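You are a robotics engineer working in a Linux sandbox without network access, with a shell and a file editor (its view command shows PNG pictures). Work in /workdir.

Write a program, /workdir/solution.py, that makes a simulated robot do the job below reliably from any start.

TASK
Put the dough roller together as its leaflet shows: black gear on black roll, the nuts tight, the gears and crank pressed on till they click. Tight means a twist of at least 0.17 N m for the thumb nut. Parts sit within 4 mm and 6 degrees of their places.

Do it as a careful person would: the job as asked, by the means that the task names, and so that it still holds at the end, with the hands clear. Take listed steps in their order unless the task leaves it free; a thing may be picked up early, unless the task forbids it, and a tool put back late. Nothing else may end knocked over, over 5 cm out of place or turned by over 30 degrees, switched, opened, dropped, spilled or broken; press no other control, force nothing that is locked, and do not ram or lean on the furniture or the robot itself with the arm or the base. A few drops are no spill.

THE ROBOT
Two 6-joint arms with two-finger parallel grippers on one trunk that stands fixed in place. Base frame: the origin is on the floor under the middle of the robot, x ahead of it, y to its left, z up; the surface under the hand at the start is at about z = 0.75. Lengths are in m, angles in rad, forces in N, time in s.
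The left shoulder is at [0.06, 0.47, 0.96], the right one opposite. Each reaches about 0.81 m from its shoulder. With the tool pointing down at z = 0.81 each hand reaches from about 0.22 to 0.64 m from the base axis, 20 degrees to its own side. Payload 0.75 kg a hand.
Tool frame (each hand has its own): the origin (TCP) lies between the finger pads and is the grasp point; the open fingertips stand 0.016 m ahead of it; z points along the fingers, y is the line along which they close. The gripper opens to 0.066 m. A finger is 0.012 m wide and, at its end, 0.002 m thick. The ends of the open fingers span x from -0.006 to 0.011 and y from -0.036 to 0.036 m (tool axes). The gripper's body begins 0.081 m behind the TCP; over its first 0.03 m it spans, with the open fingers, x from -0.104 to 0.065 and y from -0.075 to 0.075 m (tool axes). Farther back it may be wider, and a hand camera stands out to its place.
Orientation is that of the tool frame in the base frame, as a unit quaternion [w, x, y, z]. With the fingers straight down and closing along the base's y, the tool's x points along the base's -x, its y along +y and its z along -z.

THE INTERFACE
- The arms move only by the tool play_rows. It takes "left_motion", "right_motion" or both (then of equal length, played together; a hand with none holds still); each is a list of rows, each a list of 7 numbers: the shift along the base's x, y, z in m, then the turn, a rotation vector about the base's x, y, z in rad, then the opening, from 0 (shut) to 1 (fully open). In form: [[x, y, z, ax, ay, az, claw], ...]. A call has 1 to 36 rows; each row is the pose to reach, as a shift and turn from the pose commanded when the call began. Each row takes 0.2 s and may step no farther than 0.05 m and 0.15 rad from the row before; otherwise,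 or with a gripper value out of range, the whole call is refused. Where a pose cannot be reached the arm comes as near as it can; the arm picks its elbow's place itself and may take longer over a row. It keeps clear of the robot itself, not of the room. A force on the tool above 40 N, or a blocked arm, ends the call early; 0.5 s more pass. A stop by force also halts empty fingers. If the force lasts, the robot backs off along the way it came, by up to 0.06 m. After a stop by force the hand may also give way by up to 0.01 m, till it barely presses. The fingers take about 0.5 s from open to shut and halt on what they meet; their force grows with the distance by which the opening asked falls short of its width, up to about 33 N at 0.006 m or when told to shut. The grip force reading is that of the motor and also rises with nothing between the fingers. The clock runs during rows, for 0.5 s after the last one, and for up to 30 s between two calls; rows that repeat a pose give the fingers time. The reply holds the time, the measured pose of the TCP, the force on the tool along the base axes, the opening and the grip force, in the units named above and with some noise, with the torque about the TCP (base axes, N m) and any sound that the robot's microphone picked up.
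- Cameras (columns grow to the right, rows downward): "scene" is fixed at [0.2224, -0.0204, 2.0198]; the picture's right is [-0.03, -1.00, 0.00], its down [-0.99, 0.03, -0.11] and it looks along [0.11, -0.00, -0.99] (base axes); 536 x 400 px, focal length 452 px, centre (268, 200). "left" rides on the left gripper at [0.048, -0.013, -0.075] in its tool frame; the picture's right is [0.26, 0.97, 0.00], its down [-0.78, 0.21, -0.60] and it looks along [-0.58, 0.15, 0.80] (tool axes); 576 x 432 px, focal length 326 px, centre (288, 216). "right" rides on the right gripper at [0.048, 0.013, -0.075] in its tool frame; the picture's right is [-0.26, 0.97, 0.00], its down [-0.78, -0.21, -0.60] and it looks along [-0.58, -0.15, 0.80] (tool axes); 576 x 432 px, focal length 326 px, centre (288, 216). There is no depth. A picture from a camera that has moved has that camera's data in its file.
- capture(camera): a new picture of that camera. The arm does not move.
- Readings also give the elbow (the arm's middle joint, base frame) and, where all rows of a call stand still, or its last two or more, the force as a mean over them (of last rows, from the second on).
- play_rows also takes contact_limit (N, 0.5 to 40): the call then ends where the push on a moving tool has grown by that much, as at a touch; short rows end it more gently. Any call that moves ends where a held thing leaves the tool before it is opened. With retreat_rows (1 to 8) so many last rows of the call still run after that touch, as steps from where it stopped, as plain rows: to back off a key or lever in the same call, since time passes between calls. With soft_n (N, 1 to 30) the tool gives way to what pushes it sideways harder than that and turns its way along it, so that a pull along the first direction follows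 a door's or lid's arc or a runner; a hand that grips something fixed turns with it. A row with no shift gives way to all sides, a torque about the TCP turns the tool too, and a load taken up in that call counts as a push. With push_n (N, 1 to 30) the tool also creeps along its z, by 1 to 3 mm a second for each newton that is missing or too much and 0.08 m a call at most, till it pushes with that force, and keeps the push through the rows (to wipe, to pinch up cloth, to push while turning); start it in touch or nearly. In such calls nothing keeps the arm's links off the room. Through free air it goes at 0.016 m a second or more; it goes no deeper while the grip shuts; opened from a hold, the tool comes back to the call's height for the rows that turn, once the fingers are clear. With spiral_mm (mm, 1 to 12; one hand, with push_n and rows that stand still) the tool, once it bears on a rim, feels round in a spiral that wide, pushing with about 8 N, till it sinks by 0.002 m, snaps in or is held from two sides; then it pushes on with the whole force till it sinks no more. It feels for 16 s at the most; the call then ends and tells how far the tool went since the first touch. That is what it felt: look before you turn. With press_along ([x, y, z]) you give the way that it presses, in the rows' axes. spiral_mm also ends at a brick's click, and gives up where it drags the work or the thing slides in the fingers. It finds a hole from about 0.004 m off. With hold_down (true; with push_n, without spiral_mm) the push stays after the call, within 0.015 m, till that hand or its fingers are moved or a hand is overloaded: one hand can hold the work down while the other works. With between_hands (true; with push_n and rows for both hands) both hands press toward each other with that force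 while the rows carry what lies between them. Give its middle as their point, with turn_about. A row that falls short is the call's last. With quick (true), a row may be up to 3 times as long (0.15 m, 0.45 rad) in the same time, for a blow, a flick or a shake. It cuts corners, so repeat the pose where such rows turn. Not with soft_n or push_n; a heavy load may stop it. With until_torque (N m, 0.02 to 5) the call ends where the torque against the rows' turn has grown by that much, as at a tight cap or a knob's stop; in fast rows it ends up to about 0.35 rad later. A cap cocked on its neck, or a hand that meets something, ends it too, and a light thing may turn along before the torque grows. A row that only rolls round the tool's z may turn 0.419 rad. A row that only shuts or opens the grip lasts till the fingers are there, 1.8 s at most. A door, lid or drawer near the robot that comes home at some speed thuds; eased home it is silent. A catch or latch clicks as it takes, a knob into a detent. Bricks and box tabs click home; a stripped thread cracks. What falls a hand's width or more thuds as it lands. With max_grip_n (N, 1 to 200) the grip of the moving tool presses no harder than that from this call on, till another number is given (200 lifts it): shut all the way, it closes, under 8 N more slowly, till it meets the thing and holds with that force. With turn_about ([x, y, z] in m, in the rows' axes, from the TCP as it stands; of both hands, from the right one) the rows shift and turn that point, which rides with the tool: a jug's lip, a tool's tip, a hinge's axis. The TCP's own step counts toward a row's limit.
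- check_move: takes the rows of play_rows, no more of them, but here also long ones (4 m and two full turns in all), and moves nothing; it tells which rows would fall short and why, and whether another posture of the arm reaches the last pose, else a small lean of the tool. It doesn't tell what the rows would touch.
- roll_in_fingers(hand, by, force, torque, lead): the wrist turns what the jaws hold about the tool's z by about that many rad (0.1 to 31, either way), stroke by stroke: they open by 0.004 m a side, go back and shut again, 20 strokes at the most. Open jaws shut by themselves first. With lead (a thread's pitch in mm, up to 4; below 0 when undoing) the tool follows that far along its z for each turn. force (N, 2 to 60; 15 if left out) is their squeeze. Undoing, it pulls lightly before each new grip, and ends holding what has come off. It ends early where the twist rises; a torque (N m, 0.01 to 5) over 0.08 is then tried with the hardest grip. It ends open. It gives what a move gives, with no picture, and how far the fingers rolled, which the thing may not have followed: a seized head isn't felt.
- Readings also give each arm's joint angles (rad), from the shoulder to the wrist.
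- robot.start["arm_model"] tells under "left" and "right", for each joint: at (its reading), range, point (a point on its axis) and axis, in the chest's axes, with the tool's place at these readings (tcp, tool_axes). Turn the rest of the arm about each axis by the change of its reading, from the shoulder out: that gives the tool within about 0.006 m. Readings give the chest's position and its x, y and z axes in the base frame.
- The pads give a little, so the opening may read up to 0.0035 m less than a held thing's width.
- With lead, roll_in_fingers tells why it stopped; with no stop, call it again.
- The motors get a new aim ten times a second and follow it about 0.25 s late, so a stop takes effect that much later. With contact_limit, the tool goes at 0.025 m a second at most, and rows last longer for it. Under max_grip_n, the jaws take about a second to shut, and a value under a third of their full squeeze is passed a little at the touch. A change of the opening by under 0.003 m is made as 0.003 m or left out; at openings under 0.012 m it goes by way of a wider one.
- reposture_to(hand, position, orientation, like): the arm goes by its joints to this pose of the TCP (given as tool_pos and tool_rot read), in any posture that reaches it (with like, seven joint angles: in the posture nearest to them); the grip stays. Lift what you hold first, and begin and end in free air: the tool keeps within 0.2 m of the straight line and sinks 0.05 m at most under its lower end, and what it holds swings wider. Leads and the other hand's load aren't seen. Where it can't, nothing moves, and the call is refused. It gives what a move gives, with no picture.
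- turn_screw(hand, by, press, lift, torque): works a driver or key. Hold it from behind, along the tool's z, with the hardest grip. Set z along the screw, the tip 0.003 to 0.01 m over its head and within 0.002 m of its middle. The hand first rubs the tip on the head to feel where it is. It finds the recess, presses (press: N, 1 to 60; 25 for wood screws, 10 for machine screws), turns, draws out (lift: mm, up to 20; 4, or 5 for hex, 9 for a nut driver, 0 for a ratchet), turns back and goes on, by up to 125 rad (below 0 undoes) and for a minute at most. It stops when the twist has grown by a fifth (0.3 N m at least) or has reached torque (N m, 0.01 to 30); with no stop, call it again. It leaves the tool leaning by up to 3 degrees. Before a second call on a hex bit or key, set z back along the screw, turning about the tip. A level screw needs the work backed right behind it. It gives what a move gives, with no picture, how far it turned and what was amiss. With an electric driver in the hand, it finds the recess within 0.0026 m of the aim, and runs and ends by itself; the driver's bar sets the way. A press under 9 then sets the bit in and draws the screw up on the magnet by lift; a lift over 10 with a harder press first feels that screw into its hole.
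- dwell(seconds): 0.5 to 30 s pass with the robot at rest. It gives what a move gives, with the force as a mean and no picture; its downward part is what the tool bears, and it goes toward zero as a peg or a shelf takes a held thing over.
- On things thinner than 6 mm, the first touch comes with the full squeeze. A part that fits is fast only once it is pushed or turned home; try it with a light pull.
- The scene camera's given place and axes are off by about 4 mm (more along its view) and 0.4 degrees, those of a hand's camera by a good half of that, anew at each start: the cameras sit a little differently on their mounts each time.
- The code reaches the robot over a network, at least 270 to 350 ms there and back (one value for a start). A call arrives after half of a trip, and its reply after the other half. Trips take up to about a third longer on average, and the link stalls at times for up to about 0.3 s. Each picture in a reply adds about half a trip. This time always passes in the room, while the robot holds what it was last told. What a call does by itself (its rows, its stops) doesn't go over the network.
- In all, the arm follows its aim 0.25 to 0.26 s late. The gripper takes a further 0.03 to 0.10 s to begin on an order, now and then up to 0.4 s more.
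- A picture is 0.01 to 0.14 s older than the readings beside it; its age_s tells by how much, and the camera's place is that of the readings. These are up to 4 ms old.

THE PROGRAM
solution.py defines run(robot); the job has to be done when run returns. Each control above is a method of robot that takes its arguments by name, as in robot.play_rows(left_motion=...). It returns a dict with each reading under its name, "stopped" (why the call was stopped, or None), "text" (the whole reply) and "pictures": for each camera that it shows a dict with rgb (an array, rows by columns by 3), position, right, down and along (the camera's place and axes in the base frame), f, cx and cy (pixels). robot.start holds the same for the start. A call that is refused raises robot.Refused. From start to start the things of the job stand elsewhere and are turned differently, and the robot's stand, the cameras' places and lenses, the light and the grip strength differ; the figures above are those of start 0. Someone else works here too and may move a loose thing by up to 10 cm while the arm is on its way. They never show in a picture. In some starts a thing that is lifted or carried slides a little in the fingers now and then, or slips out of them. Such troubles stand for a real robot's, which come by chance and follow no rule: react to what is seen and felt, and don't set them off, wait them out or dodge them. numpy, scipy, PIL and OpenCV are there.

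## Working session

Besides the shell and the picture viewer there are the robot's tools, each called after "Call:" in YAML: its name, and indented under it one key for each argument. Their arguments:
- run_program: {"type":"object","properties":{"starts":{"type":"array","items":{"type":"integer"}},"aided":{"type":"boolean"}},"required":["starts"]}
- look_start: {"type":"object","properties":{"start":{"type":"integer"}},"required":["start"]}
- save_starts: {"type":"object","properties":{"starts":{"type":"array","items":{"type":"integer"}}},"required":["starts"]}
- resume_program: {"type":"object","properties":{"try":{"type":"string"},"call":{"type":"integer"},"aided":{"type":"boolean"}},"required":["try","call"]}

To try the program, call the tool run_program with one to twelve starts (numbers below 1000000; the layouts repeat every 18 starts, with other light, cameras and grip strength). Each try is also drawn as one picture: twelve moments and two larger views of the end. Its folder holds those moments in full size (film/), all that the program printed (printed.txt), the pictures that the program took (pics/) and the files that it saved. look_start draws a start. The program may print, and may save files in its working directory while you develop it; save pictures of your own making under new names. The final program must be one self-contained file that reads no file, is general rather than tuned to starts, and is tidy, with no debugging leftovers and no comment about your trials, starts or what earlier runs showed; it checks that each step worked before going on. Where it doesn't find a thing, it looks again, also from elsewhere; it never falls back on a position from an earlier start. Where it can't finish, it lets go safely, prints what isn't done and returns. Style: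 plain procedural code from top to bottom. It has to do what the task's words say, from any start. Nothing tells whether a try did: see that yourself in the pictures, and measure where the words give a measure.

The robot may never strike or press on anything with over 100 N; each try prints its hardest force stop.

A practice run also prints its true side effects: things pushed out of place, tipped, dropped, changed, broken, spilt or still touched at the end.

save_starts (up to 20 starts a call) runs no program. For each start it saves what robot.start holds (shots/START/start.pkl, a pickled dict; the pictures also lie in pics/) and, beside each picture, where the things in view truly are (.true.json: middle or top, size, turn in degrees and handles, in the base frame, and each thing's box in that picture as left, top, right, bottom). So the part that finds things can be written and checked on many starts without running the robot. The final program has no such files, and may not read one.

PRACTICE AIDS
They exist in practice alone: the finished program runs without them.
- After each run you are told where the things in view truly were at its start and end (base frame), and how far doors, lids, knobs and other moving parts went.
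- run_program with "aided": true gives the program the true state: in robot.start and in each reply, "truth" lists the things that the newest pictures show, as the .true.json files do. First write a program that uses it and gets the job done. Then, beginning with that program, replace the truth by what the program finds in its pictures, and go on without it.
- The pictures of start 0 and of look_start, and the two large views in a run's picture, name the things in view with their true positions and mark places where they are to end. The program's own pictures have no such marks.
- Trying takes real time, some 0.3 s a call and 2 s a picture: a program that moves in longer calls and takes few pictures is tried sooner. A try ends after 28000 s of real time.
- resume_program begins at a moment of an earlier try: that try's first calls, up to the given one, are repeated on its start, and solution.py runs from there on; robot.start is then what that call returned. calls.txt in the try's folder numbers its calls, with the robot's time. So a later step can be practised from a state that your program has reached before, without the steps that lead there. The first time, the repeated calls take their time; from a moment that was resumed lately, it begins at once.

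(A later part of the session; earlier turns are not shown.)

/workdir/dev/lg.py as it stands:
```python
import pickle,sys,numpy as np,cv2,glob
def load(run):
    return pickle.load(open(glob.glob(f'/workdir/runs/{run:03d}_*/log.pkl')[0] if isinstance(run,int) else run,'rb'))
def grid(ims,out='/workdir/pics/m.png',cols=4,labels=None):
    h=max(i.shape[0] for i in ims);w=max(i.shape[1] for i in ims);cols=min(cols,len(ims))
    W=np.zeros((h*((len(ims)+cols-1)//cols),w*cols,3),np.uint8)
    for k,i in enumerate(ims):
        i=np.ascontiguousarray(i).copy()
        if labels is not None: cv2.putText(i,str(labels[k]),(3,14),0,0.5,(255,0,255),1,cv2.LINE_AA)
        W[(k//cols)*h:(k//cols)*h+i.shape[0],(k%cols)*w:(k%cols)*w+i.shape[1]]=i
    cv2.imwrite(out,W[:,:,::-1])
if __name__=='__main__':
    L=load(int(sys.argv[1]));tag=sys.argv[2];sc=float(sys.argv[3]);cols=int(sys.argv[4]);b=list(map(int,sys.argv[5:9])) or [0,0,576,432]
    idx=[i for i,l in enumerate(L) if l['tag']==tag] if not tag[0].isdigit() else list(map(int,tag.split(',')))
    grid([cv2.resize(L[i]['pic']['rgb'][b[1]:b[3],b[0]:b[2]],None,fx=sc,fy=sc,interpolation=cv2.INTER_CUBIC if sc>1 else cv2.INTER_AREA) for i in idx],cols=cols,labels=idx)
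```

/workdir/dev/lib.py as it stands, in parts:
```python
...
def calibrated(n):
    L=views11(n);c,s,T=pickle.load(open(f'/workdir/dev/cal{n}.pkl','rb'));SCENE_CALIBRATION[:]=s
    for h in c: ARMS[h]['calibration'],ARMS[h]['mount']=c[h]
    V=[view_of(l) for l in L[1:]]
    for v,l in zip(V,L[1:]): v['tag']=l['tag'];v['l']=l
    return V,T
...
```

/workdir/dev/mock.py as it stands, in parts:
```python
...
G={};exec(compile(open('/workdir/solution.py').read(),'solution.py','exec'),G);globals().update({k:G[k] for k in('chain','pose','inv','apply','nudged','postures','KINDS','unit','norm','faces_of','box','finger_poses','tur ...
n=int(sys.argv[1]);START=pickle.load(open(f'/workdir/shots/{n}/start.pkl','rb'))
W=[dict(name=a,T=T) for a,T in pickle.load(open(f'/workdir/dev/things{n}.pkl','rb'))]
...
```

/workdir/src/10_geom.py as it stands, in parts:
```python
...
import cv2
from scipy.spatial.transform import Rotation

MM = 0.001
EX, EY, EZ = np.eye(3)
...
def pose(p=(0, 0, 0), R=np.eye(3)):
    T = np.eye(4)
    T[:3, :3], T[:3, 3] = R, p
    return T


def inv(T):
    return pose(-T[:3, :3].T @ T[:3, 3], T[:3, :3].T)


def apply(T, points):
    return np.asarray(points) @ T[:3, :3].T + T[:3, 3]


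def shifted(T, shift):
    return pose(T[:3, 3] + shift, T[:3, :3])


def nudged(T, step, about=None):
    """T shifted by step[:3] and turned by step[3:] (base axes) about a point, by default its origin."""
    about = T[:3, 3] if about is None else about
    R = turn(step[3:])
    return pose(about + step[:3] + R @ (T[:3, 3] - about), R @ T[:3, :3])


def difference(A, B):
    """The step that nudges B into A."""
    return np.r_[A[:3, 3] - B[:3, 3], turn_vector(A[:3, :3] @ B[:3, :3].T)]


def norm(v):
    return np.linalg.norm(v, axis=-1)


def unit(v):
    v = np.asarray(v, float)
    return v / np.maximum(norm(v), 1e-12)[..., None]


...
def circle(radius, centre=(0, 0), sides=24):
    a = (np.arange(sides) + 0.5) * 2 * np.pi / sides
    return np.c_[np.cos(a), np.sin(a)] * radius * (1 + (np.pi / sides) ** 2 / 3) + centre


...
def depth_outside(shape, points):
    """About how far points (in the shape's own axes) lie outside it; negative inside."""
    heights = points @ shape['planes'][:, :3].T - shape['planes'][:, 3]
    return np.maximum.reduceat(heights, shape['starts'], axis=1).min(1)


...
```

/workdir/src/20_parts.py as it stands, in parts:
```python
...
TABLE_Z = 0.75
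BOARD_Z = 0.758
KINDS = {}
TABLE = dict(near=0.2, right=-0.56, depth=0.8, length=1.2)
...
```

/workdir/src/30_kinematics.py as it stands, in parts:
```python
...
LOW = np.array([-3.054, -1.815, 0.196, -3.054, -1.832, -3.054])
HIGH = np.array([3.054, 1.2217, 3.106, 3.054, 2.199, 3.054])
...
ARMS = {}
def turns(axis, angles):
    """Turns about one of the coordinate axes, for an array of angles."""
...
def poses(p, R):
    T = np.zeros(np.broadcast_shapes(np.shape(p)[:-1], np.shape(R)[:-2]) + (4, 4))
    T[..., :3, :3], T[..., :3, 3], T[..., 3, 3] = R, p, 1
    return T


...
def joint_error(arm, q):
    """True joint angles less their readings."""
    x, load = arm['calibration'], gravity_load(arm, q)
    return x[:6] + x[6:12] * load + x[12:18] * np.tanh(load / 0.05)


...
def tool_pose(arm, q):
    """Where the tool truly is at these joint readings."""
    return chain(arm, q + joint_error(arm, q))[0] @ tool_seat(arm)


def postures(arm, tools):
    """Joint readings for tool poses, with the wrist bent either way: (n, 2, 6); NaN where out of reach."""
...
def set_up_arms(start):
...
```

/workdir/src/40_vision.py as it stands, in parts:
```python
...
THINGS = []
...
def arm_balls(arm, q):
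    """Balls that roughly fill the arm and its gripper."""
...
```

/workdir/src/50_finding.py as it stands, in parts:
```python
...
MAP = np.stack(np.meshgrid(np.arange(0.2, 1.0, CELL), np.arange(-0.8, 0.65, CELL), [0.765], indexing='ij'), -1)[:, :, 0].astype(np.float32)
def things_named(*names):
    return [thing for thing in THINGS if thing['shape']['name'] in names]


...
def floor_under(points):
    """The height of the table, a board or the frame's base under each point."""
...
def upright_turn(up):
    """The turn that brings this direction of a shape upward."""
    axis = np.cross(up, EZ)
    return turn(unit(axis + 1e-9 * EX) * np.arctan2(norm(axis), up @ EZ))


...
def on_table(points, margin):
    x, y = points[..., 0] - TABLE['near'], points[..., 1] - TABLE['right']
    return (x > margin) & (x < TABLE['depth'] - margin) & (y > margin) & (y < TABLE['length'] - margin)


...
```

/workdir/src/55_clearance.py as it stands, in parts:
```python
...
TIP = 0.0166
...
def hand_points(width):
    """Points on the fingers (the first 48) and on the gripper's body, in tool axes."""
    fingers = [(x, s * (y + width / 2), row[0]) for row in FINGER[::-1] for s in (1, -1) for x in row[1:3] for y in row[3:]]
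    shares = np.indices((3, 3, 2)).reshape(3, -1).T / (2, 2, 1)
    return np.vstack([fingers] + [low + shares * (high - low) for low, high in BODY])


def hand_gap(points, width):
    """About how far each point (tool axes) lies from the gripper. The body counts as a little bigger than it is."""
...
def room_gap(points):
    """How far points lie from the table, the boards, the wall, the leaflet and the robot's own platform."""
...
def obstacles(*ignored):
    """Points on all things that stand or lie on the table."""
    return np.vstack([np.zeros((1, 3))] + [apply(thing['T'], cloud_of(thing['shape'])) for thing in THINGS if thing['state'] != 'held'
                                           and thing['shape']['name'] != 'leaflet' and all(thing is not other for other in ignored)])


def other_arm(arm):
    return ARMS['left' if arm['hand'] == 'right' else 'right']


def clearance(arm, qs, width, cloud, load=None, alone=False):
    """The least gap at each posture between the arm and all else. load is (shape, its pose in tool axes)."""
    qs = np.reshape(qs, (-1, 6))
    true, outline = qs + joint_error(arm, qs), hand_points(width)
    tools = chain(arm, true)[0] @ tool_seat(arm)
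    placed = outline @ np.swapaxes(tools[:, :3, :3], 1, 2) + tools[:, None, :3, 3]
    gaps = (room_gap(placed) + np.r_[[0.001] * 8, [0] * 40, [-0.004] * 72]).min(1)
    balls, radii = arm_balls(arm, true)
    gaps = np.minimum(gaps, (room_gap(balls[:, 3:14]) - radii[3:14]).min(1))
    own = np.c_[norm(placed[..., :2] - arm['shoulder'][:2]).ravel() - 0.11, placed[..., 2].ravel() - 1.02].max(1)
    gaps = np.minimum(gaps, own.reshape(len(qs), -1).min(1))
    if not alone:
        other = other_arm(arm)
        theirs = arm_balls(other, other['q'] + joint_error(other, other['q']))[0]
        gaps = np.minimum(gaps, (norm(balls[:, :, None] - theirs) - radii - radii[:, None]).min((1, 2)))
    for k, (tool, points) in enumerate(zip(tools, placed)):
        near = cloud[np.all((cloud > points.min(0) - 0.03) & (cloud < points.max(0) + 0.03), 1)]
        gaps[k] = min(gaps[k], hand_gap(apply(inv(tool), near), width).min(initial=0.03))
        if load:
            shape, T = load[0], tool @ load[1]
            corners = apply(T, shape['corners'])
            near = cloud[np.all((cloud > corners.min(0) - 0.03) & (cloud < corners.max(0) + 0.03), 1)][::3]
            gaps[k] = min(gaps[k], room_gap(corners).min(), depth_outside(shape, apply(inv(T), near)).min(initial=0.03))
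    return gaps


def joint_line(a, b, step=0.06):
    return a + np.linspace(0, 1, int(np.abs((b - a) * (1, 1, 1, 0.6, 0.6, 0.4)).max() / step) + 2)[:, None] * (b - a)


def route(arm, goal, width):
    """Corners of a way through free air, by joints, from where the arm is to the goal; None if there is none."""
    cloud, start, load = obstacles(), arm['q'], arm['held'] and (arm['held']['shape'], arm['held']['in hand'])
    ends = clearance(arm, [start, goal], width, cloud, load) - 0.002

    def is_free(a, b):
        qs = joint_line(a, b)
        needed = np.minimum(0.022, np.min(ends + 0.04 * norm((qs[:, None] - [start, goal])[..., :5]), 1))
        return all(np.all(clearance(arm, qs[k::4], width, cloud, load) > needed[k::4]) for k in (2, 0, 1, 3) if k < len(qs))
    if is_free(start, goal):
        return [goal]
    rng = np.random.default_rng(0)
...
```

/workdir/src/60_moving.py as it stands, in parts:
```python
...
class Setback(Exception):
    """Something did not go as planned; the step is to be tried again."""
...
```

```bash
cd /workdir
python3 - <<'E'
import re
p='src/55_clearance.py';s=open(p).read()
a=s.index('def clearance(');b=s.index('def joint_line')
s=s[:a]+'''def nearby(cloud, points, margin):
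    return cloud[np.all((cloud > points.min(0) - margin) & (cloud < points.max(0) + margin), 1)]


def hand_room(tools, width, cloud, enough=0.03):
    """The least gap between the gripper and the things round it, at each tool pose. The fingertips may come closest."""
    placed = hand_points(width) @ np.swapaxes(tools[:, :3, :3], 1, 2) + tools[:, None, :3, 3]
    gaps = (room_gap(placed) + np.r_[[0.003] * 8, [0] * 40, [-0.004] * 72]).min(1)
    for k in range(len(tools) if len(cloud) else 0):
        gaps[k] = min(gaps[k], hand_gap(apply(inv(tools[k]), nearby(cloud, placed[k], enough)), width).min(initial=enough))
    return gaps


def arm_room(arm, qs, alone=False):
    """The least gap between the arm's links and the room or the robot itself, at each posture."""
    balls, radii = arm_balls(arm, qs + joint_error(arm, qs))
    gaps = (room_gap(balls[:, 3:14]) - radii[3:14]).min(1)
    own = np.maximum(norm(balls[:, 13:, :2] - arm['shoulder'][:2]) - 0.11, balls[:, 13:, 2] - 1.02) - radii[13:]
    gaps = np.minimum(gaps, own.min(1))
    if not alone:
        other = other_arm(arm)
        theirs = arm_balls(other, other['q'] + joint_error(other, other['q']))[0]
        gaps = np.minimum(gaps, (norm(balls[:, :, None] - theirs) - radii - radii[:, None]).min((1, 2)))
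    return gaps


def clearance(arm, qs, width, cloud):
    """The least gap at each posture between the arm, with what it holds, and all else. A load has to stay over the table."""
    qs = np.reshape(qs, (-1, 6))
    tools = tool_pose(arm, qs)
    gaps = np.minimum(hand_room(tools, width, cloud), arm_room(arm, qs))
    if arm['held']:
        shape = arm['held']['shape']
        for k, T in enumerate(tools @ arm['held']['in hand']):
            corners = apply(T, shape['corners'])
            gaps[k] = min(gaps[k], room_gap(corners).min(), apply(T, shape['middle'])[0] - TABLE['near'] + 0.01,
                          depth_outside(shape, apply(inv(T), nearby(cloud, corners, 0.03)[::3])).min(initial=0.03))
    return gaps


'''+s[b:]
s=s.replace("""    cloud, start, load = obstacles(), arm['q'], arm['held'] and (arm['held']['shape'], arm['held']['in hand'])
    ends = clearance(arm, [start, goal], width, cloud, load) - 0.002""","""    cloud, start = obstacles(), arm['q']
    ends = clearance(arm, [start, goal], width, cloud) - 0.002""").replace("width, cloud, load) > needed","width, cloud) > needed")
open(p,'w').write(s)
E
cat > src/70_grasps.py <<'E'


# ---------------------------------------------------------------- how the parts are held and where they go

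def pinch(point, axis, width, bites=(7,), cost=0.0, slack=6, pad=2.5):
    """Two facing spots on a part, in mm. bites: how far the fingertips may reach past them; slack: the room beside each open finger."""
    return dict(point=np.array(point) * MM, axis=unit(axis), width=width * MM, bites=np.array(bites) * MM, cost=cost,
                opening=np.clip(width + 2 * slack, 13, 66) * MM, pad=pad * MM)


def across_x(degrees):
    return np.array([0, np.cos(np.radians(degrees)), np.sin(np.radians(degrees))])


ROLL_PINCHES = [pinch((x, 0, 0), EY, 30, (7, 4), abs(x) / 12, 4) for x in (3, -12, 18)]
GEAR_PINCHES = [pinch((x, 0, 0), EY, 18, (6, 4), (x - 17) / 6, 4) for x in (17, 20)] + [pinch((6, 0, 0), EY, 31, (6,), 1.5, 5), pinch((12, 0, 0), EX, 24, (7,), 2)]
PINCHES = {
    'frame': [pinch((x, y, 82), EY, 24.8, (8,)) for x in (-70.1, 70.1) for y in (-42.6, 42.6)] + [pinch((x, 0, 58), EX, 15.8, (8,), 0.3) for x in (-70.1, 70.1)],
    'tray': [pinch((x, 61.3, 12), EY, 1.4, (7, 4), abs(x) / 30) for x in (0, -26, 26)] + [pinch((46.3, y, 12), EX, 1.4, (7, 4), abs(y) / 30) for y in (0, -30, 30)],
    'block': [pinch((0, 0, 18), EX, 23, (9, 5)), pinch((0, 22, 9), EX, 23, (6,), 1.2), pinch((0, 0, 13), EZ, 26, (7,), 0.5), pinch((0, 25, 13), EZ, 26, (7,), 1.2)]
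             + [pinch((x, 0, 20), EY, 20.2, (4,), 1.5, 2) for x in (0, 5)],
    'drive roll': ROLL_PINCHES,
    'idler roll': ROLL_PINCHES,
    'bar': [pinch((0, 0, 15), EX, 12, (6, 3)), pinch((0, 0, 14), EY, 40, (5, 3), 0.5), pinch((0, 0, 10), EZ, 20, (5,), 0.8), pinch((0, 32, 4), EX, 16, (3,), 1.5)],
    'nut': [pinch((0, 0, 11), EY, 24, (7, 4), 0, 5, 0), pinch((0, 0, 8.5), EZ, 17, (6,), 0.8)],
    'white gear': GEAR_PINCHES,
    'black gear': GEAR_PINCHES,
    'cover': [pinch((1, 0, 106), EY, 11.4, (8, 4)), pinch((1, 0, 106), EX, 20, (8, 4), 0.4)]
             + [pinch((-7, y, z), EY, 2.5, (6,), 1.5) for y in (-37.75, 37.75) for z in (15, 50)] + [pinch((0, y, 60), EX, 31.4, (8,), 1.5) for y in (-36, 36)],
    'crank': [pinch((15.5, 0, 0), across_x(a), 19.8, (6, 4), 0, 5) for a in range(0, 180, 15)]
             + [pinch((x, 0, -52), across_x(a), 19.2, (6,), 1.5, 5) for a in range(0, 180, 45) for x in (22, 42)],
    'guard': [pinch((x, 12, 54), EY, 27.9, (9,), abs(x) / 40) for x in (0, -30, 30)] + [pinch((x, 0, 36), EY, 3.8, (8,), 1) for x in (-42, 42)]
             + [pinch((x, 15, 54), EZ, 4, (7,), 0.5 + abs(x) / 60) for x in (0, -42, 42)]
             + [pinch((x, y, z), across_x(a), width, (0,), 1 + abs(x) / 30) for x in (0, -20, 20) for y, z, a, width in ((1.9, 28, 90, 56), (7.35, 27.65, 78, 58))],
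    'chute': [pinch((x, y, 51.2 + 0.522 * (y + 25.2)), EX, 2.5, (5,), abs(y) / 40) for x in (-51.45, 51.45) for y in (-15, 3, 21)]
             + [pinch((x, 0, 12), EY, 3.6, (7,), 1 + abs(x) / 60) for x in (0, -45, 45)]
             + [pinch((0, y, 44.2 + 0.522 * (y + 25.2)), across_x(117.6), 2.7, (7,), 0.5) for y in (-17, 23)]}


def twins_of(shape):
    """The turns that leave a shape looking the same."""
    if shape['round_about'] is not None:
        return poses(np.zeros(3), turns(int(shape['round_about'].argmax()), np.radians(np.arange(0, 360, 15))))
    return poses(np.zeros(3), turns(2, np.radians([0, 180] if shape['twofold'] else [0])))


def grasps_of(shape):
    """All grasps in which the gripper fits round a shape; 'tools' holds the tool's pose in the shape's axes for each twin."""
    if 'grasps' not in shape:
        shape['grasps'], points, known = [], np.vstack([shape['edge'], shape['skin'][::2]]), set()
        for spot in PINCHES[shape['name']]:
            x = EX if abs(spot['axis'][0]) < 0.9 else EY
            spins = np.c_[x, spot['axis'], np.cross(x, spot['axis'])] @ turns(1, np.radians(np.arange(0, 360, 15)))
            for R in np.vstack([spins, spins * (-1, -1, 1)]):
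                for rank, bite in enumerate(spot['bites']):
                    tools = twins_of(shape) @ pose(spot['point'] - R @ (spot['pad'], 0, TIP - bite), R)
                    keys = {tuple(np.round(tool.ravel() * 2000 + 0.123)) for tool in tools}
                    if not keys & known:
                        known |= keys
                        held = apply(inv(tools[0]), points)
                        if hand_gap(held, spot['width']).min() > -0.0007 and hand_gap(np.vstack([held, held[::3] + 0.015 * EZ]), spot['opening']).min() > 0.0012:
                            shape['grasps'].append(dict(spot, tools=tools, cost=spot['cost'] + 0.3 * rank))
    return shape['grasps']


def seat(name, place, entry, way=-EZ):
    """A part's place in the frame's axes, the way it goes in and how far before its place it first meets something (mm)."""
    return dict(name=name, T=pose(np.array(place) * MM), entry=entry * MM, way=way, thing=None)


STEPS = ([seat('tray', (0, 0, 11.5), 77)] + [seat('block', (x, 0, 66), 26) for x in (-70.1, 70.1)]
         + [seat('idler roll', (0, 15.5, 84), 20), seat('drive roll', (0, -15.5, 84), 20)] + [seat('bar', (x, 0, 92), 22) for x in (-70.1, 70.1)]
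         + [seat('nut', (x, y, 100), 14) for x, y in ((70.1, 44.1), (-70.1, -44.1), (-70.1, 44.1), (70.1, -44.1))]
         + [seat('black gear', (87, 15.5, 84), 22.5, -EX), seat('white gear', (87, -15.5, 84), 50.5, -EX), seat('cover', (98, 0, 11.5), 90),
            seat('crank', (117, -15.5, 84), 20.5, -EX), seat('guard', (0, -46.1, 60.5), 27.5), seat('chute', (0, 46.1, 60.5), 27.5)])


def frame_pose():
    return things_named('frame')[0]['T']
E
cat > src/72_planning.py <<'E'


# ---------------------------------------------------------------- planning who carries a part, and by way of where

HANDS = ('left', 'right')
STAND_OFF = 0.045
HOP_COST = 3.0
STANDS = {'drive roll': (), 'idler roll': (), 'white gear': (EX, -EX), 'black gear': (EX, -EX), 'block': (EZ, EX, EY), 'nut': (EZ, EX),
          'bar': (EZ, EX), 'cover': (EZ, EX, -EX), 'guard': KINDS['guard']['rests'][:2], 'chute': KINDS['chute']['rests'][:2]}


def backed(tool, distance):
    return shifted(tool, -distance * tool[:3, 2])


def posture_cost(q):
    """Postures are poor with the elbow stretched, the wrist straight or a joint near its end."""
    ends = np.minimum(q - LOW, HIGH - q)[..., [1, 3, 4, 5]].min(-1)
    cost = (8 * np.maximum(0.8 - q[..., 2], 0) ** 2 + 10 * np.maximum(0.6 - np.abs(q[..., 4]), 0) ** 2 + 20 * np.maximum(0.35 - ends, 0) ** 2
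            + 0.3 * (np.abs(q[..., 3]) > 1.9))
    return np.where((q[..., 2] > 0.45) & (np.abs(q[..., 4]) > 0.22) & (ends > 0.1), cost, np.inf)


def lean_cost(tools, way):
    return 0.8 * (1 - tools[..., :3, 2] @ unit(way))


def stance(arm, tool, grasp, way, cloud):
    """The cost and posture of holding a part that comes or leaves along the way, with room for the open hand to come and go."""
    tools = np.array([tool, backed(tool, STAND_OFF / 3), backed(tool, STAND_OFF), shifted(tool, -way / 2), shifted(tool, -way)])
    gap = hand_room(tools[:1], grasp['opening'], cloud, 0.006)[0]
    if gap < 0.0008:
        return np.inf, None
    qs = postures(arm, tools)
    costs = np.where(np.abs(qs - qs[0]).max((0, 2)) < 0.8, posture_cost(qs[0]), np.inf)
    costs[~((qs[..., 2] > 0.38) & (qs[..., 4] * np.sign(qs[0, :, 4]) > 0.15)).all(0)] = np.inf
    for k in np.argsort(costs):
        if costs[k] < np.inf and arm_room(arm, qs[:, k], True).min() > 0.008:
            gap = min(gap, hand_room(tools[1:3], grasp['opening'], cloud, 0.006).min(), hand_room(tools[[0, 3, 4]], grasp['width'], cloud, 0.006).min())
            if gap > 0.0008:
                return costs[k] + lean_cost(tool, way) + 0.08 * max(5 - gap / MM, 0) ** 2, qs[0, k]
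    return np.inf, None


def site(places, way, grasps, extra=0.0):
    """Some poses of a part, with a first, hopeful cost for each hand, grasp and twin."""
    places, tools = np.reshape(places, (-1, 4, 4)), np.array([grasp['tools'] for grasp in grasps])
    costs = np.full((len(places), 2) + tools.shape[:2], np.inf, np.float32)
    corners = np.c_[hand_points(0.013)[[0, 1, 2, 3, 4, 5, 6, 7] + list(range(48, 84))], np.ones(44)]
    for k, T in enumerate(places):
        placed = T @ tools
        fits = (placed[..., 2, :] @ corners.T).min(-1) > TABLE_Z - 0.003
        for h, hand in enumerate(HANDS):
            near = fits & (norm(placed[..., :3, :] @ (0, 0, -0.2, 1) - ARMS[hand]['shoulder']) < 0.603)
            if near.any():
                costs[k, h][near] = posture_cost(postures(ARMS[hand], placed[near])).min(1) + lean_cost(placed[near], way)
    extra = np.zeros(len(places)) + extra
    costs += extra[:, None, None, None]
    return dict(places=places, way=way, extra=extra, costs=costs, least=costs.min(3), known={})


def free_spots(radius, cloud, keep_out):
    """Flat, free spots for a thing of this size: some near each arm and some that both may reach. Also how tight each is."""
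    cells = MAP[::3, ::3].reshape(-1, 3).astype(float)
    ring = cells[:, None] + np.c_[circle(radius + 0.004, sides=8), np.zeros(8)]
    floors = floor_under(ring)
    cells[:, 2] = floors[:, 0]
    freedom = np.minimum(cKDTree(np.vstack([cloud, keep_out])[:, :2]).query(cells[:, :2])[0] - radius, room_gap(cells + 0.1 * EZ) - radius)
    good = (np.ptp(floors, axis=1) == 0) & (cells[:, 2] < BOARD_Z + 0.001) & on_table(cells, radius + 0.012) & (freedom > 0.006)
    good &= room_gap(ring + 0.02 * EZ).min(1) > 0.004
    cells, tightness = cells[good], np.maximum(1 - freedom[good] / 0.05, 0)
    left, right = (norm(cells - ARMS[hand]['shoulder'] * (1, 1, 0) - cells * EZ) for hand in HANDS)
    chosen = []
    for distance, count in ((np.abs(left - 0.45), 3), (np.abs(right - 0.45), 3), (np.maximum(left, right), 4), (left + right + np.maximum(left - 0.57, 0) * 3, 2),
                            (left + right + np.maximum(right - 0.57, 0) * 3, 2)):
        merits = -distance - 0.08 * tightness ** 2
        for _ in range(count if len(cells) else 0):
            for k in chosen:
                merits[norm(cells - cells[k]) < 0.05] = -np.inf
            chosen += [merits.argmax()] * int(merits.max() > -np.inf)
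    return cells[chosen], tightness[chosen]


def staging(shape, grasps, cloud, keep_out=np.zeros((0, 3))):
    """Poses in which a part may be put down for a while."""
    places, extra = [], []
    for up in STANDS.get(shape['name'], shape['rests']):
        corners = (shape['corners'] - shape['middle']) @ upright_turn(up).T
        turning = shape['round_about'] is None or abs(up @ shape['round_about']) < 0.9
        yaws = turns(2, np.radians(np.arange(0, 180 if shape['twofold'] and up[2] > 0.9 else 360, 30 if turning else 360)))
        for spot, tightness in zip(*free_spots(norm(corners[:, :2]).max(), cloud, keep_out)):
            for R in yaws @ upright_turn(up):
                places.append(pose(spot - corners[:, 2].min() * EZ - R @ shape['middle'], R))
                extra.append(0.3 * tightness)
    return site(places, -0.04 * EZ, grasps, np.array(extra))


def settle(where, k, h, g, grasps, cloud):
    """Checks the best twin of a hopeful entry in full. Returns the cost, the tool's pose and the posture once it has stood the check."""
    twin = where['costs'][k, h, g].argmin()
    if (k, h, g, twin) in where['known']:
        return where['known'][k, h, g, twin]
    tool = where['places'][k] @ grasps[g]['tools'][twin]
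    cost, q = stance(ARMS[HANDS[h]], tool, grasps[g], where['way'], nearby(cloud, tool[None, :3, 3], 0.27))
    where['known'][k, h, g, twin] = dict(tool=tool, q=q, T=tool @ inv(grasps[g]['tools'][0]), arm=ARMS[HANDS[h]], grasp=grasps[g], site=where)
    where['costs'][k, h, g, twin] = cost + where['extra'][k]
    where['least'][k, h, g] = where['costs'][k, h, g].min()
    return None


def cheapest_way(start, between, goal, grasps, cloud):
    """The cheapest chain of holds from the start to the goal, through up to three places between. Returns its cost and its holds."""
    own = np.array([grasp['cost'] for grasp in grasps], np.float32)
    for _ in range(3000):
        onward, resting = [goal['least'].min(0, initial=np.inf) + own], []
        for _ in range(3 if between and len(between['places']) else 0):
            resting.append((between['least'] + onward[-1]).min((1, 2)))
            onward.append((between['least'] + resting[-1][:, None, None]).min(0) + own + HOP_COST)
        totals = start['least'][0] + np.array(onward)
        hops, h, g = np.unravel_index(totals.argmin(), totals.shape)
        if totals.min() == np.inf:
            break
        entries = [(start, 0, h, g)]
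        for level in range(hops - 1, -1, -1):
            k = (between['least'][:, h, g] + resting[level]).argmin()
            entries.append((between, k, h, g))
            h, g = np.unravel_index((between['least'][k] + onward[level]).argmin(), onward[level].shape)
            entries.append((between, k, h, g))
        entries.append((goal, goal['least'][:, h, g].argmin(), h, g))
        holds = [settle(*entry, grasps, cloud) for entry in entries]
        if all(holds):
            return totals.min(), holds
    return np.inf, None


def seat_site(step, grasps):
    """The seat as a goal. The crank may go on turned about its shaft; a nut needs the tool along its stud."""
    T, way = frame_pose() @ step['T'], frame_pose()[:3, :3] @ step['way']
    if step['name'] == 'crank':
        angles = np.radians(np.arange(-120, 121, 15))
        return site(T @ poses(np.zeros(3), turns(0, angles)), way * (step['entry'] + 0.015), grasps, 0.5 * np.abs(angles))
    if step['name'] == 'nut':
        goal = site(shifted(T, -way * step['entry']), way * 0.015, grasps)
        askew = np.array([grasp['tools'][0][2, 2] > -0.99 for grasp in grasps])
        goal['costs'][:, :, askew] = goal['least'][:, :, askew] = np.inf
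        return goal
    return site(T, way * (step['entry'] + 0.015), grasps)


def plan(thing, step, ignored=()):
    """The first carry toward a step's seat: (the hold at the start, the hold at the end, whether that is the seat)."""
    grasps, cloud = grasps_of(thing['shape']), obstacles(thing, *ignored)
    start, goal = site(thing['T'], way_out(thing), grasps), seat_site(step, grasps)
    cost, holds = cheapest_way(start, None, goal, grasps, cloud)
    if cost > HOP_COST + 1.5:
        holds = cheapest_way(start, staging(thing['shape'], grasps, cloud), goal, grasps, cloud)[1] or holds
    return holds and (holds[0], holds[1], len(holds) == 2)


def way_out(thing):
    """The way along which a part came to where it is: back along it the part comes free."""
    return thing.get('way', -0.045 * EZ)
E
sed -i 's/^from scipy.spatial.transform import Rotation/from scipy.spatial import cKDTree\nfrom scipy.spatial.transform import Rotation/' src/10_geom.py
cat dev/t7.py; cat > dev/t8.py <<'E'
exec(open('dev/lib.py').read())
for n in PINCHES:
    t=time.time();g=grasps_of(KINDS[n]);print(n,len(g),round(time.time()-t,1),[sum(1 for x in g if x['point'] is p['point']) for p in PINCHES[n]])
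E
python3 dev/t8.py
```

```text
exec(open('/workdir/dev/lib.py').read())
NAMES={'tray':'flour catcher','guard':'finger guard','chute':'feed chute','block':'bearing block','bar':'clamp bar','cover':'gear cover','nut':'thumb nut','white gear':'white roll gear','black gear':'black roll gear','drive roll':'drive roll','idler roll':'idler roll','crank':'crank'}
def setup(n):
    V,F=calibrated(n);TABLE.update(near=0.2,right=-0.56)
    fr=find_landmark(V[0],'frame',[0.5,0],0.16,30);p=fr['T'][:3,3]
    lb=find_landmark(V[0],'rack board',p+[0,0.29,0],0.1,20);rb=find_landmark(V[0],'gear board',p+[0,-0.35,0],0.1,20);lf=find_landmark(V[0],'leaflet',p+[0.29,-0.04,0],0.12,26)
    for k in range(2):
        S=[]
        for t in (fr,lb,rb): S+=sightings_of(t,V,fit(V,t['shape'],t['T'],belief(LYING_FLAT),(8,6,4,3,2) if k==0 else (3,2),[o for o in THINGS if o is not t],doubt=3))
        calibrate(S,V)
    find_table(V)
    return V,S
if __name__=='__main__':
  for n in map(int,sys.argv[1:]):
    t0=time.process_time();V,S=setup(n);fr,lb,rb,lf=THINGS
    print(n,TABLE['near'].round(3),TABLE['right'].round(3),len(S),np.sort([s['misfit'] for s in S])[-5:].round(),fr['T'][:2,3]*1000-np.array(V[0]['l']['truth'][0]['centre'][:2])*1000,round(time.process_time()-t0,1))
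    truth={}
    for v in V:
        for t in v['l']['truth']: truth[(t['name'],tuple(t['centre']))]=t
    usual={'drive roll':[apply(lb['T'],[0.001,-0.1256,0.029])],'idler roll':[apply(lb['T'],[-0.013,-0.0636,0.029])],'white gear':[apply(rb['T'],[0.081,-0.005,0.025])],'black gear':[apply(rb['T'],[0.141,-0.005,0.025])]}
    for name,k in (('cover',1),('guard',1),('block',2),('bar',2),('drive roll',1),('idler roll',1),('white gear',1),('black gear',1),('crank',1),('nut',4),('tray',1),('chute',1)):
        t0=time.process_time();R=find(V,name,k,usual.get(name,()));out=''
        for r in R:
            th=dict(shape=KINDS[name],T=r['T'],state='loose',r=r);THINGS.append(th);c=middle_of(th)
            tt=[t for t in truth.values() if NAMES[name] in t['name']]
            if tt:
                t=min(tt,key=lambda t:norm(c-t['centre']));e=(c-t['centre'])*1000;tilt=np.degrees(np.arccos(r['T'][2,0 if 'roll' in name or 'gear' in name else 2]))
                out+=f" {r['quality']:.2f}"+(f"[e{norm(e):.0f} t{tilt-t['tilt']:.0f}]" if norm(e)>11.5 or abs(tilt-t['tilt'])>7 else '')
            else: out+=f" {r['quality']:.2f}"
        print(f" {name[:7]}{out}",end=';')
    print()
    pickle.dump([(t['shape']['name'],t['T']) for t in THINGS],open(f'dev/things{n}.pkl','wb'))
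    ims=[show(t['r']['views'][0],[(t['shape'],t['r']['seen'][0])],200/(s:=max(70,2.4*t['shape']['radius']*326/norm(middle_of(t)-t['r']['views'][0]['T'][:3,3]))),(s,s),others=[o for o in THINGS if o is not t]) for t in THINGS[4:]]
    grid(ims,out=f'pics/f{n}.png',cols=9)
frame 92 0.6 [20, 20, 20, 20, 6, 6]
tray 164 0.4 [30, 25, 25, 28, 28, 28]
block 178 0.3 [48, 48, 24, 48, 3, 7]
drive roll 101 0.3 [36, 36, 29]
idler roll 106 0.2 [36, 38, 32]
bar 100 0.1 [26, 4, 24, 46]
nut 50 0.1 [48, 2]
white gear 12 0.1 [0, 10, 0, 2]
black gear 12 0.1 [0, 10, 0, 2]
cover 210 0.4 [30, 26, 21, 18, 21, 18, 38, 38]
crank 670 1.6 [96, 66, 51, 17, 5, 3, 4, 3, 5, 19, 51, 66, 48, 48, 28, 34, 28, 36, 28, 34]
guard 446 0.4 [48, 37, 37, 18, 18, 20, 22, 22, 48, 26, 48, 28, 48, 26]
chute 106 0.4 [0, 6, 0, 0, 0, 0, 24, 24, 24, 16, 12]
```

```bash
cd /workdir && python3 - <<'E'
p='src/70_grasps.py';s=open(p).read()
s=s.replace("[pinch((x, 0, 0), EY, 18, (6, 4), (x - 17) / 6, 4) for x in (17, 20)] + [pinch((6, 0, 0), EY, 31, (6,), 1.5, 5),","[pinch((20, 0, 0), EY, 18, (5, 3), 0, 4), pinch((6, 0, 0), EY, 33, (6,), 1.5, 4),")
s=s.replace("pinch((x, y, 51.2 + 0.522 * (y + 25.2)), EX, 2.5, (5,), abs(y) / 40)","pinch((x, y, 54.2 + 0.522 * (y + 25.2)), EX, 2.5, (4.5, 2.5), abs(y) / 40)")
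open(p,'w').write(s)
E
cat > src/85_frame.py <<'E'


# ---------------------------------------------------------------- bringing the frame within reach

STUDS = np.array([(x, y, 0.114) for x in (-0.0701, 0.0701) for y in (-0.0441, 0.0441)])
FOOTPRINT = np.array([(x, y, 0) for x in np.linspace(-0.125, 0.125, 26) for y in np.linspace(-0.075, 0.075, 16)])


def working_place():
    """The place nearest to the frame's own from which each stud can be reached with a hand pointing straight down."""
    T = frame_pose()
    xs, ys, yaws = np.meshgrid(np.arange(TABLE['near'] + 0.06, T[0, 3] + 0.005, 0.005), T[1, 3] + np.arange(-0.09, 0.091, 0.005),
                               np.arctan2(T[1, 0], T[0, 0]) + np.radians(np.arange(-12, 12.1, 2)))
    places = poses(np.c_[xs.ravel(), ys.ravel(), np.full(xs.size, T[2, 3])], turns(2, yaws.ravel()))

    def placed(points):
        return points @ np.swapaxes(places[:, :3, :3], 1, 2) + places[:, None, :3, 3]
    reach = np.min([norm(placed(STUDS)[..., :2] - arm['shoulder'][:2]) for arm in ARMS.values()], 0).max(1)
    outline = placed(FOOTPRINT[[0, 7, 15, -16, -8, -1]])
    cost = norm(places[:, :3, 3] - T[:3, 3]) + 0.1 * np.abs(yaws.ravel() + np.pi / 2) + 300 * np.maximum(reach - 0.555, 0) ** 2
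    cost += 3 * np.maximum(TABLE['near'] + 0.004 - outline[..., 0].min(1), 0)
    for board in things_named('rack board', 'gear board'):
        gaps = (np.abs(apply(inv(board['T']), outline)[..., :2]) - board['shape']['solids'][0].max((0, 1))[:2]).max(-1).min(1)
        cost += 30 * np.maximum(0.012 - gaps, 0)
    return places[cost.argmin()]


def between_poses(A, B, count):
    return np.array([nudged(A, difference(B, A) * share) for share in np.linspace(0, 1, count)])


def corridor_to(place):
    return np.vstack([apply(T, FOOTPRINT) for T in between_poses(frame_pose(), place, 4)])


def frame_holds(place):
    """A grasp on the frame for each hand that suits the whole way to the place, with the hands clear of each other."""
    frame = things_named('frame')[0]
    cloud, stops, options = obstacles(frame), between_poses(frame['T'], place, 3), []
    for arm in ARMS.values():
        options.append([])
        for grasp in grasps_of(frame['shape']):
            stances = [stance(arm, T @ grasp['tools'][0], grasp, -0.002 * EZ, cloud) for T in stops]
            if all(q is not None for _, q in stances) and np.abs(stances[0][1] - stances[-1][1]).max() < 1.5:
                qs = np.array([q for _, q in stances])
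                options[-1].append(dict(arm=arm, grasp=grasp, q=qs[0], cost=grasp['cost'] + np.mean([cost for cost, _ in stances]),
                                        balls=arm_balls(arm, qs + joint_error(arm, qs))))
    pairs = [(a, b) for a in options[0] for b in options[1] if a['grasp']['point'][0] < 0 < b['grasp']['point'][0]
             and (norm(a['balls'][0][:, :, None] - b['balls'][0][:, None]) - a['balls'][1] - a['balls'][1][:, None]).min() > 0.015]
    if not pairs:
        raise Setback('no way to hold the frame')
    return min(pairs, key=lambda pair: pair[0]['cost'] + pair[1]['cost'])
E
cat > dev/t8.py <<'E'
exec(open('dev/lib.py').read())
def world(n):
    set_up_arms(pickle.load(open(f'shots/{n}/start.pkl','rb')));THINGS.clear()
    for a,T in pickle.load(open(f'dev/things{n}.pkl','rb')): THINGS.append(dict(shape=KINDS[a],T=T,state='fixed' if a in('frame','leaflet') or 'board' in a else 'loose'))
    V,F=calibrated(n) if 0 else (0,0)
    TABLE.update(near=[apply(t['T'],t['shape']['corners'])[:,0].min() for t in things_named('rack board','gear board')][0]-0.035,right=-0.69)
    for s in STEPS: s['thing']=None
def desc(h): 
    z=h['tool'][:3,2];return f"{h['arm']['hand'][0]}{[p['point'] is h['grasp']['point'] for p in PINCHES[nm]].index(True)}:{np.degrees(np.arccos(-z[2])):.0f}"
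if __name__=='__main__':
  for n in map(int,sys.argv[1:]):
    world(n);t0=time.time();P=working_place();nm='frame'
    try: hs=frame_holds(P);o=[(h['grasp']['point']*1000).round().tolist()+[round(h['cost'],1)] for h in hs]
    except Setback as e: o=e
    C=corridor_to(P);tree=cKDTree(C[:,:2])
    blk=[t for t in THINGS if t['state']=='loose' and tree.query(apply(t['T'],t['shape']['corners'])[:,:2])[0].min()<0.015]
    print(n,'near',TABLE['near'].round(3),frame_pose()[:2,3]*1000,P[:2,3]*1000,np.degrees(np.arctan2(P[1,0],P[0,0])).round(),o,[t['shape']['name'] for t in blk],round(time.time()-t0,1))
    things_named('frame')[0]['T']=P
    for t in blk: t['T']=shifted(t['T'],(0.2,0,0))
    out=''
    for s in STEPS:
        nm=s['name'];c=[t for t in things_named(nm) if t['state']=='loose'];t0=time.time()
        if not c: continue
        t=c[0];out+=f' {nm[:5]}'
        for hop in range(4):
            r=plan(t,s)
            if not r: out+=' NONE';break
            out+=f' {desc(r[0])}>{desc(r[1])[1:].split(":")[1]}';t['T']=r[1]['T']
            if r[2]: break
        out+=f' ({time.time()-t0:.0f});' if time.time()-t0>2 else ';'
        t['T']=frame_pose()@s['T'];t['state']='fixed'
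    print(out,flush=True)
E
python3 dev/t8.py 0 1 2 3 & python3 dev/t8.py 4 5 6 7 8 > /tmp/o2; wait; cat /tmp/o2
```

```text
0 near 0.242 [448.58  41.48] [401.9    1.48] -91.0 [[-70.0, 43.0, 82.0, np.float64(0.0)], [70.0, -43.0, 82.0, np.float64(0.0)]] ['block', 'nut', 'tray'] 2.7
 tray NONE; block r0:45>45; block NONE; idler l0:1>15; drive l0:4>60; bar r0:45>45; bar r1:29>15; nut r0:3>0; nut r0:16>15 l0:0>0; nut r0:2>0 l0:0>0; nut r0:3>0; black r0:28>41; white r0:42>60; cover NONE; crank r17:44>60 (2); guard NONE; chute l4:28>45;
1 near 0.342 [576.38  17.12] [412.42  -2.88] -89.0 [[-70.0, -43.0, 82.0, np.float64(0.0)], [70.0, -43.0, 82.0, np.float64(0.3)]] ['nut'] 1.7
 tray NONE; block r0:45>45; block NONE; idler l0:16>15; drive l0:1>60; bar NONE; bar NONE; nut NONE; nut NONE (8); nut NONE (8); nut r0:5>0; black r0:29>15; white r0:27>64; cover r0:0>0; crank NONE; guard NONE; chute l1:22>30;
2 near 0.243 [464.34  48.28] [402.76   3.28] -90.0 [[-70.0, 43.0, 82.0, np.float64(0.0)], [70.0, -43.0, 82.0, np.float64(0.0)]] ['block', 'nut'] 2.0
 tray NONE; block r0:44>45; block NONE; idler l0:9>15; drive l0:8>60; bar r1:33>30; bar r0:15>15; nut r0:31>30 r0:0>0; nut r0:1>0 l0:0>0; nut r0:15>15 l0:0>0; nut r0:2>0; black r0:28>41; white r0:43>69; cover r0:0>0; crank r17:45>60; guard NONE; chute l1:30>0;
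3 near 0.301 [528.26  40.72] [400.56   5.72] -92.0 [[-70.0, -43.0, 82.0, np.float64(0.0)], [70.0, -43.0, 82.0, np.float64(0.1)]] ['guard', 'block', 'nut', 'nut', 'chute'] 1.7
 tray NONE; block NONE; block NONE; idler l0:6>15; drive l0:9>60; bar r1:27>30; bar r0:15>15; nut r0:31>30 r0:0>0; nut NONE; nut NONE; nut r0:2>0; black r0:30>41; white r0:32>64; cover r0:0>0; crank NONE; guard NONE; chute l1:26>15;
4 near 0.235 [469.74  -3.48] [404.67   1.52] -91.0 [[-70.0, 43.0, 82.0, np.float64(0.0)], [70.0, -43.0, 82.0, np.float64(0.0)]] ['guard'] 2.7
 tray NONE; block r0:33>45; block NONE; idler NONE (4); drive l0:3>60; bar r1:27>30; bar NONE; nut r0:41>15 r0:0>0; nut r0:2>0 l0:0>0; nut r0:4>0 l0:0>0; nut r0:3>0; black r0:16>21; white r0:28>64; cover r0:30>30; crank r17:30>52; guard NONE; chute l4:8>60;
5 near 0.286 [517.08 -26.87] [400.99  -1.87] -90.0 [[-70.0, -43.0, 82.0, np.float64(0.0)], [70.0, -43.0, 82.0, np.float64(0.0)]] ['block'] 1.9
 tray NONE; block NONE; block r0:3>0; idler l0:2>15; drive l0:4>60; bar r0:45>45; bar r0:15>15; nut r0:17>15 r0:0>0; nut r0:5>0 l0:45>45 l0:0>0 (5); nut r0:17>30 l0:45>45 l0:0>0 (7); nut r0:5>0; black r0:17>21; white r0:30>64; cover r0:1>0; crank NONE; guard NONE; chute l1:31>37 l0:7>7 l1:23>45 (3);
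6 near 0.297 [507.66  49.94] [402.17   4.94] -91.0 [[-70.0, -43.0, 82.0, np.float64(0.0)], [70.0, -43.0, 82.0, np.float64(0.0)]] ['block'] 1.9
 tray NONE (3); block r5:15>15 r0:45>45; block r0:1>0; idler l0:5>15; drive l0:4>60; bar r0:4>0 r0:45>45; bar r0:15>15; nut r0:3>0; nut NONE (10); nut NONE (10); nut r0:2>0; black r0:29>41; white r0:31>64; cover r0:0>0; crank r17:28>52; guard l0:38>0; chute NONE;
7 near 0.237 [463.35  49.96] [402.29   4.96] -91.0 [[-70.0, 43.0, 82.0, np.float64(0.0)], [70.0, -43.0, 82.0, np.float64(0.0)]] [] 1.8
 tray NONE; block r1:45>45; block NONE; idler l0:3>15; drive l0:14>60; bar r1:27>30; bar r0:15>15; nut r0:2>0; nut r0:2>0 l0:0>0; nut r0:5>0 l0:0>0; nut r0:6>0; black NONE (3); white r0:43>69; cover r0:1>0; crank r17:43>60; guard NONE; chute l4:23>45;
8 near 0.251 [460.26  40.08] [400.58   0.08] -90.0 [[-70.0, 43.0, 82.0, np.float64(0.0)], [70.0, -43.0, 82.0, np.float64(0.0)]] ['block'] 1.8
 tray NONE; block NONE; block r5:15>15; idler l0:1>15; drive l0:13>60; bar NONE; bar NONE; nut r0:5>0; nut r0:2>0 l0:0>0; nut r0:1>0 l0:0>0; nut r0:4>0; black r0:29>41; white r0:43>60; cover r1:30>30; crank r17:44>60; guard l0:1>0; chute l4:30>45;
```

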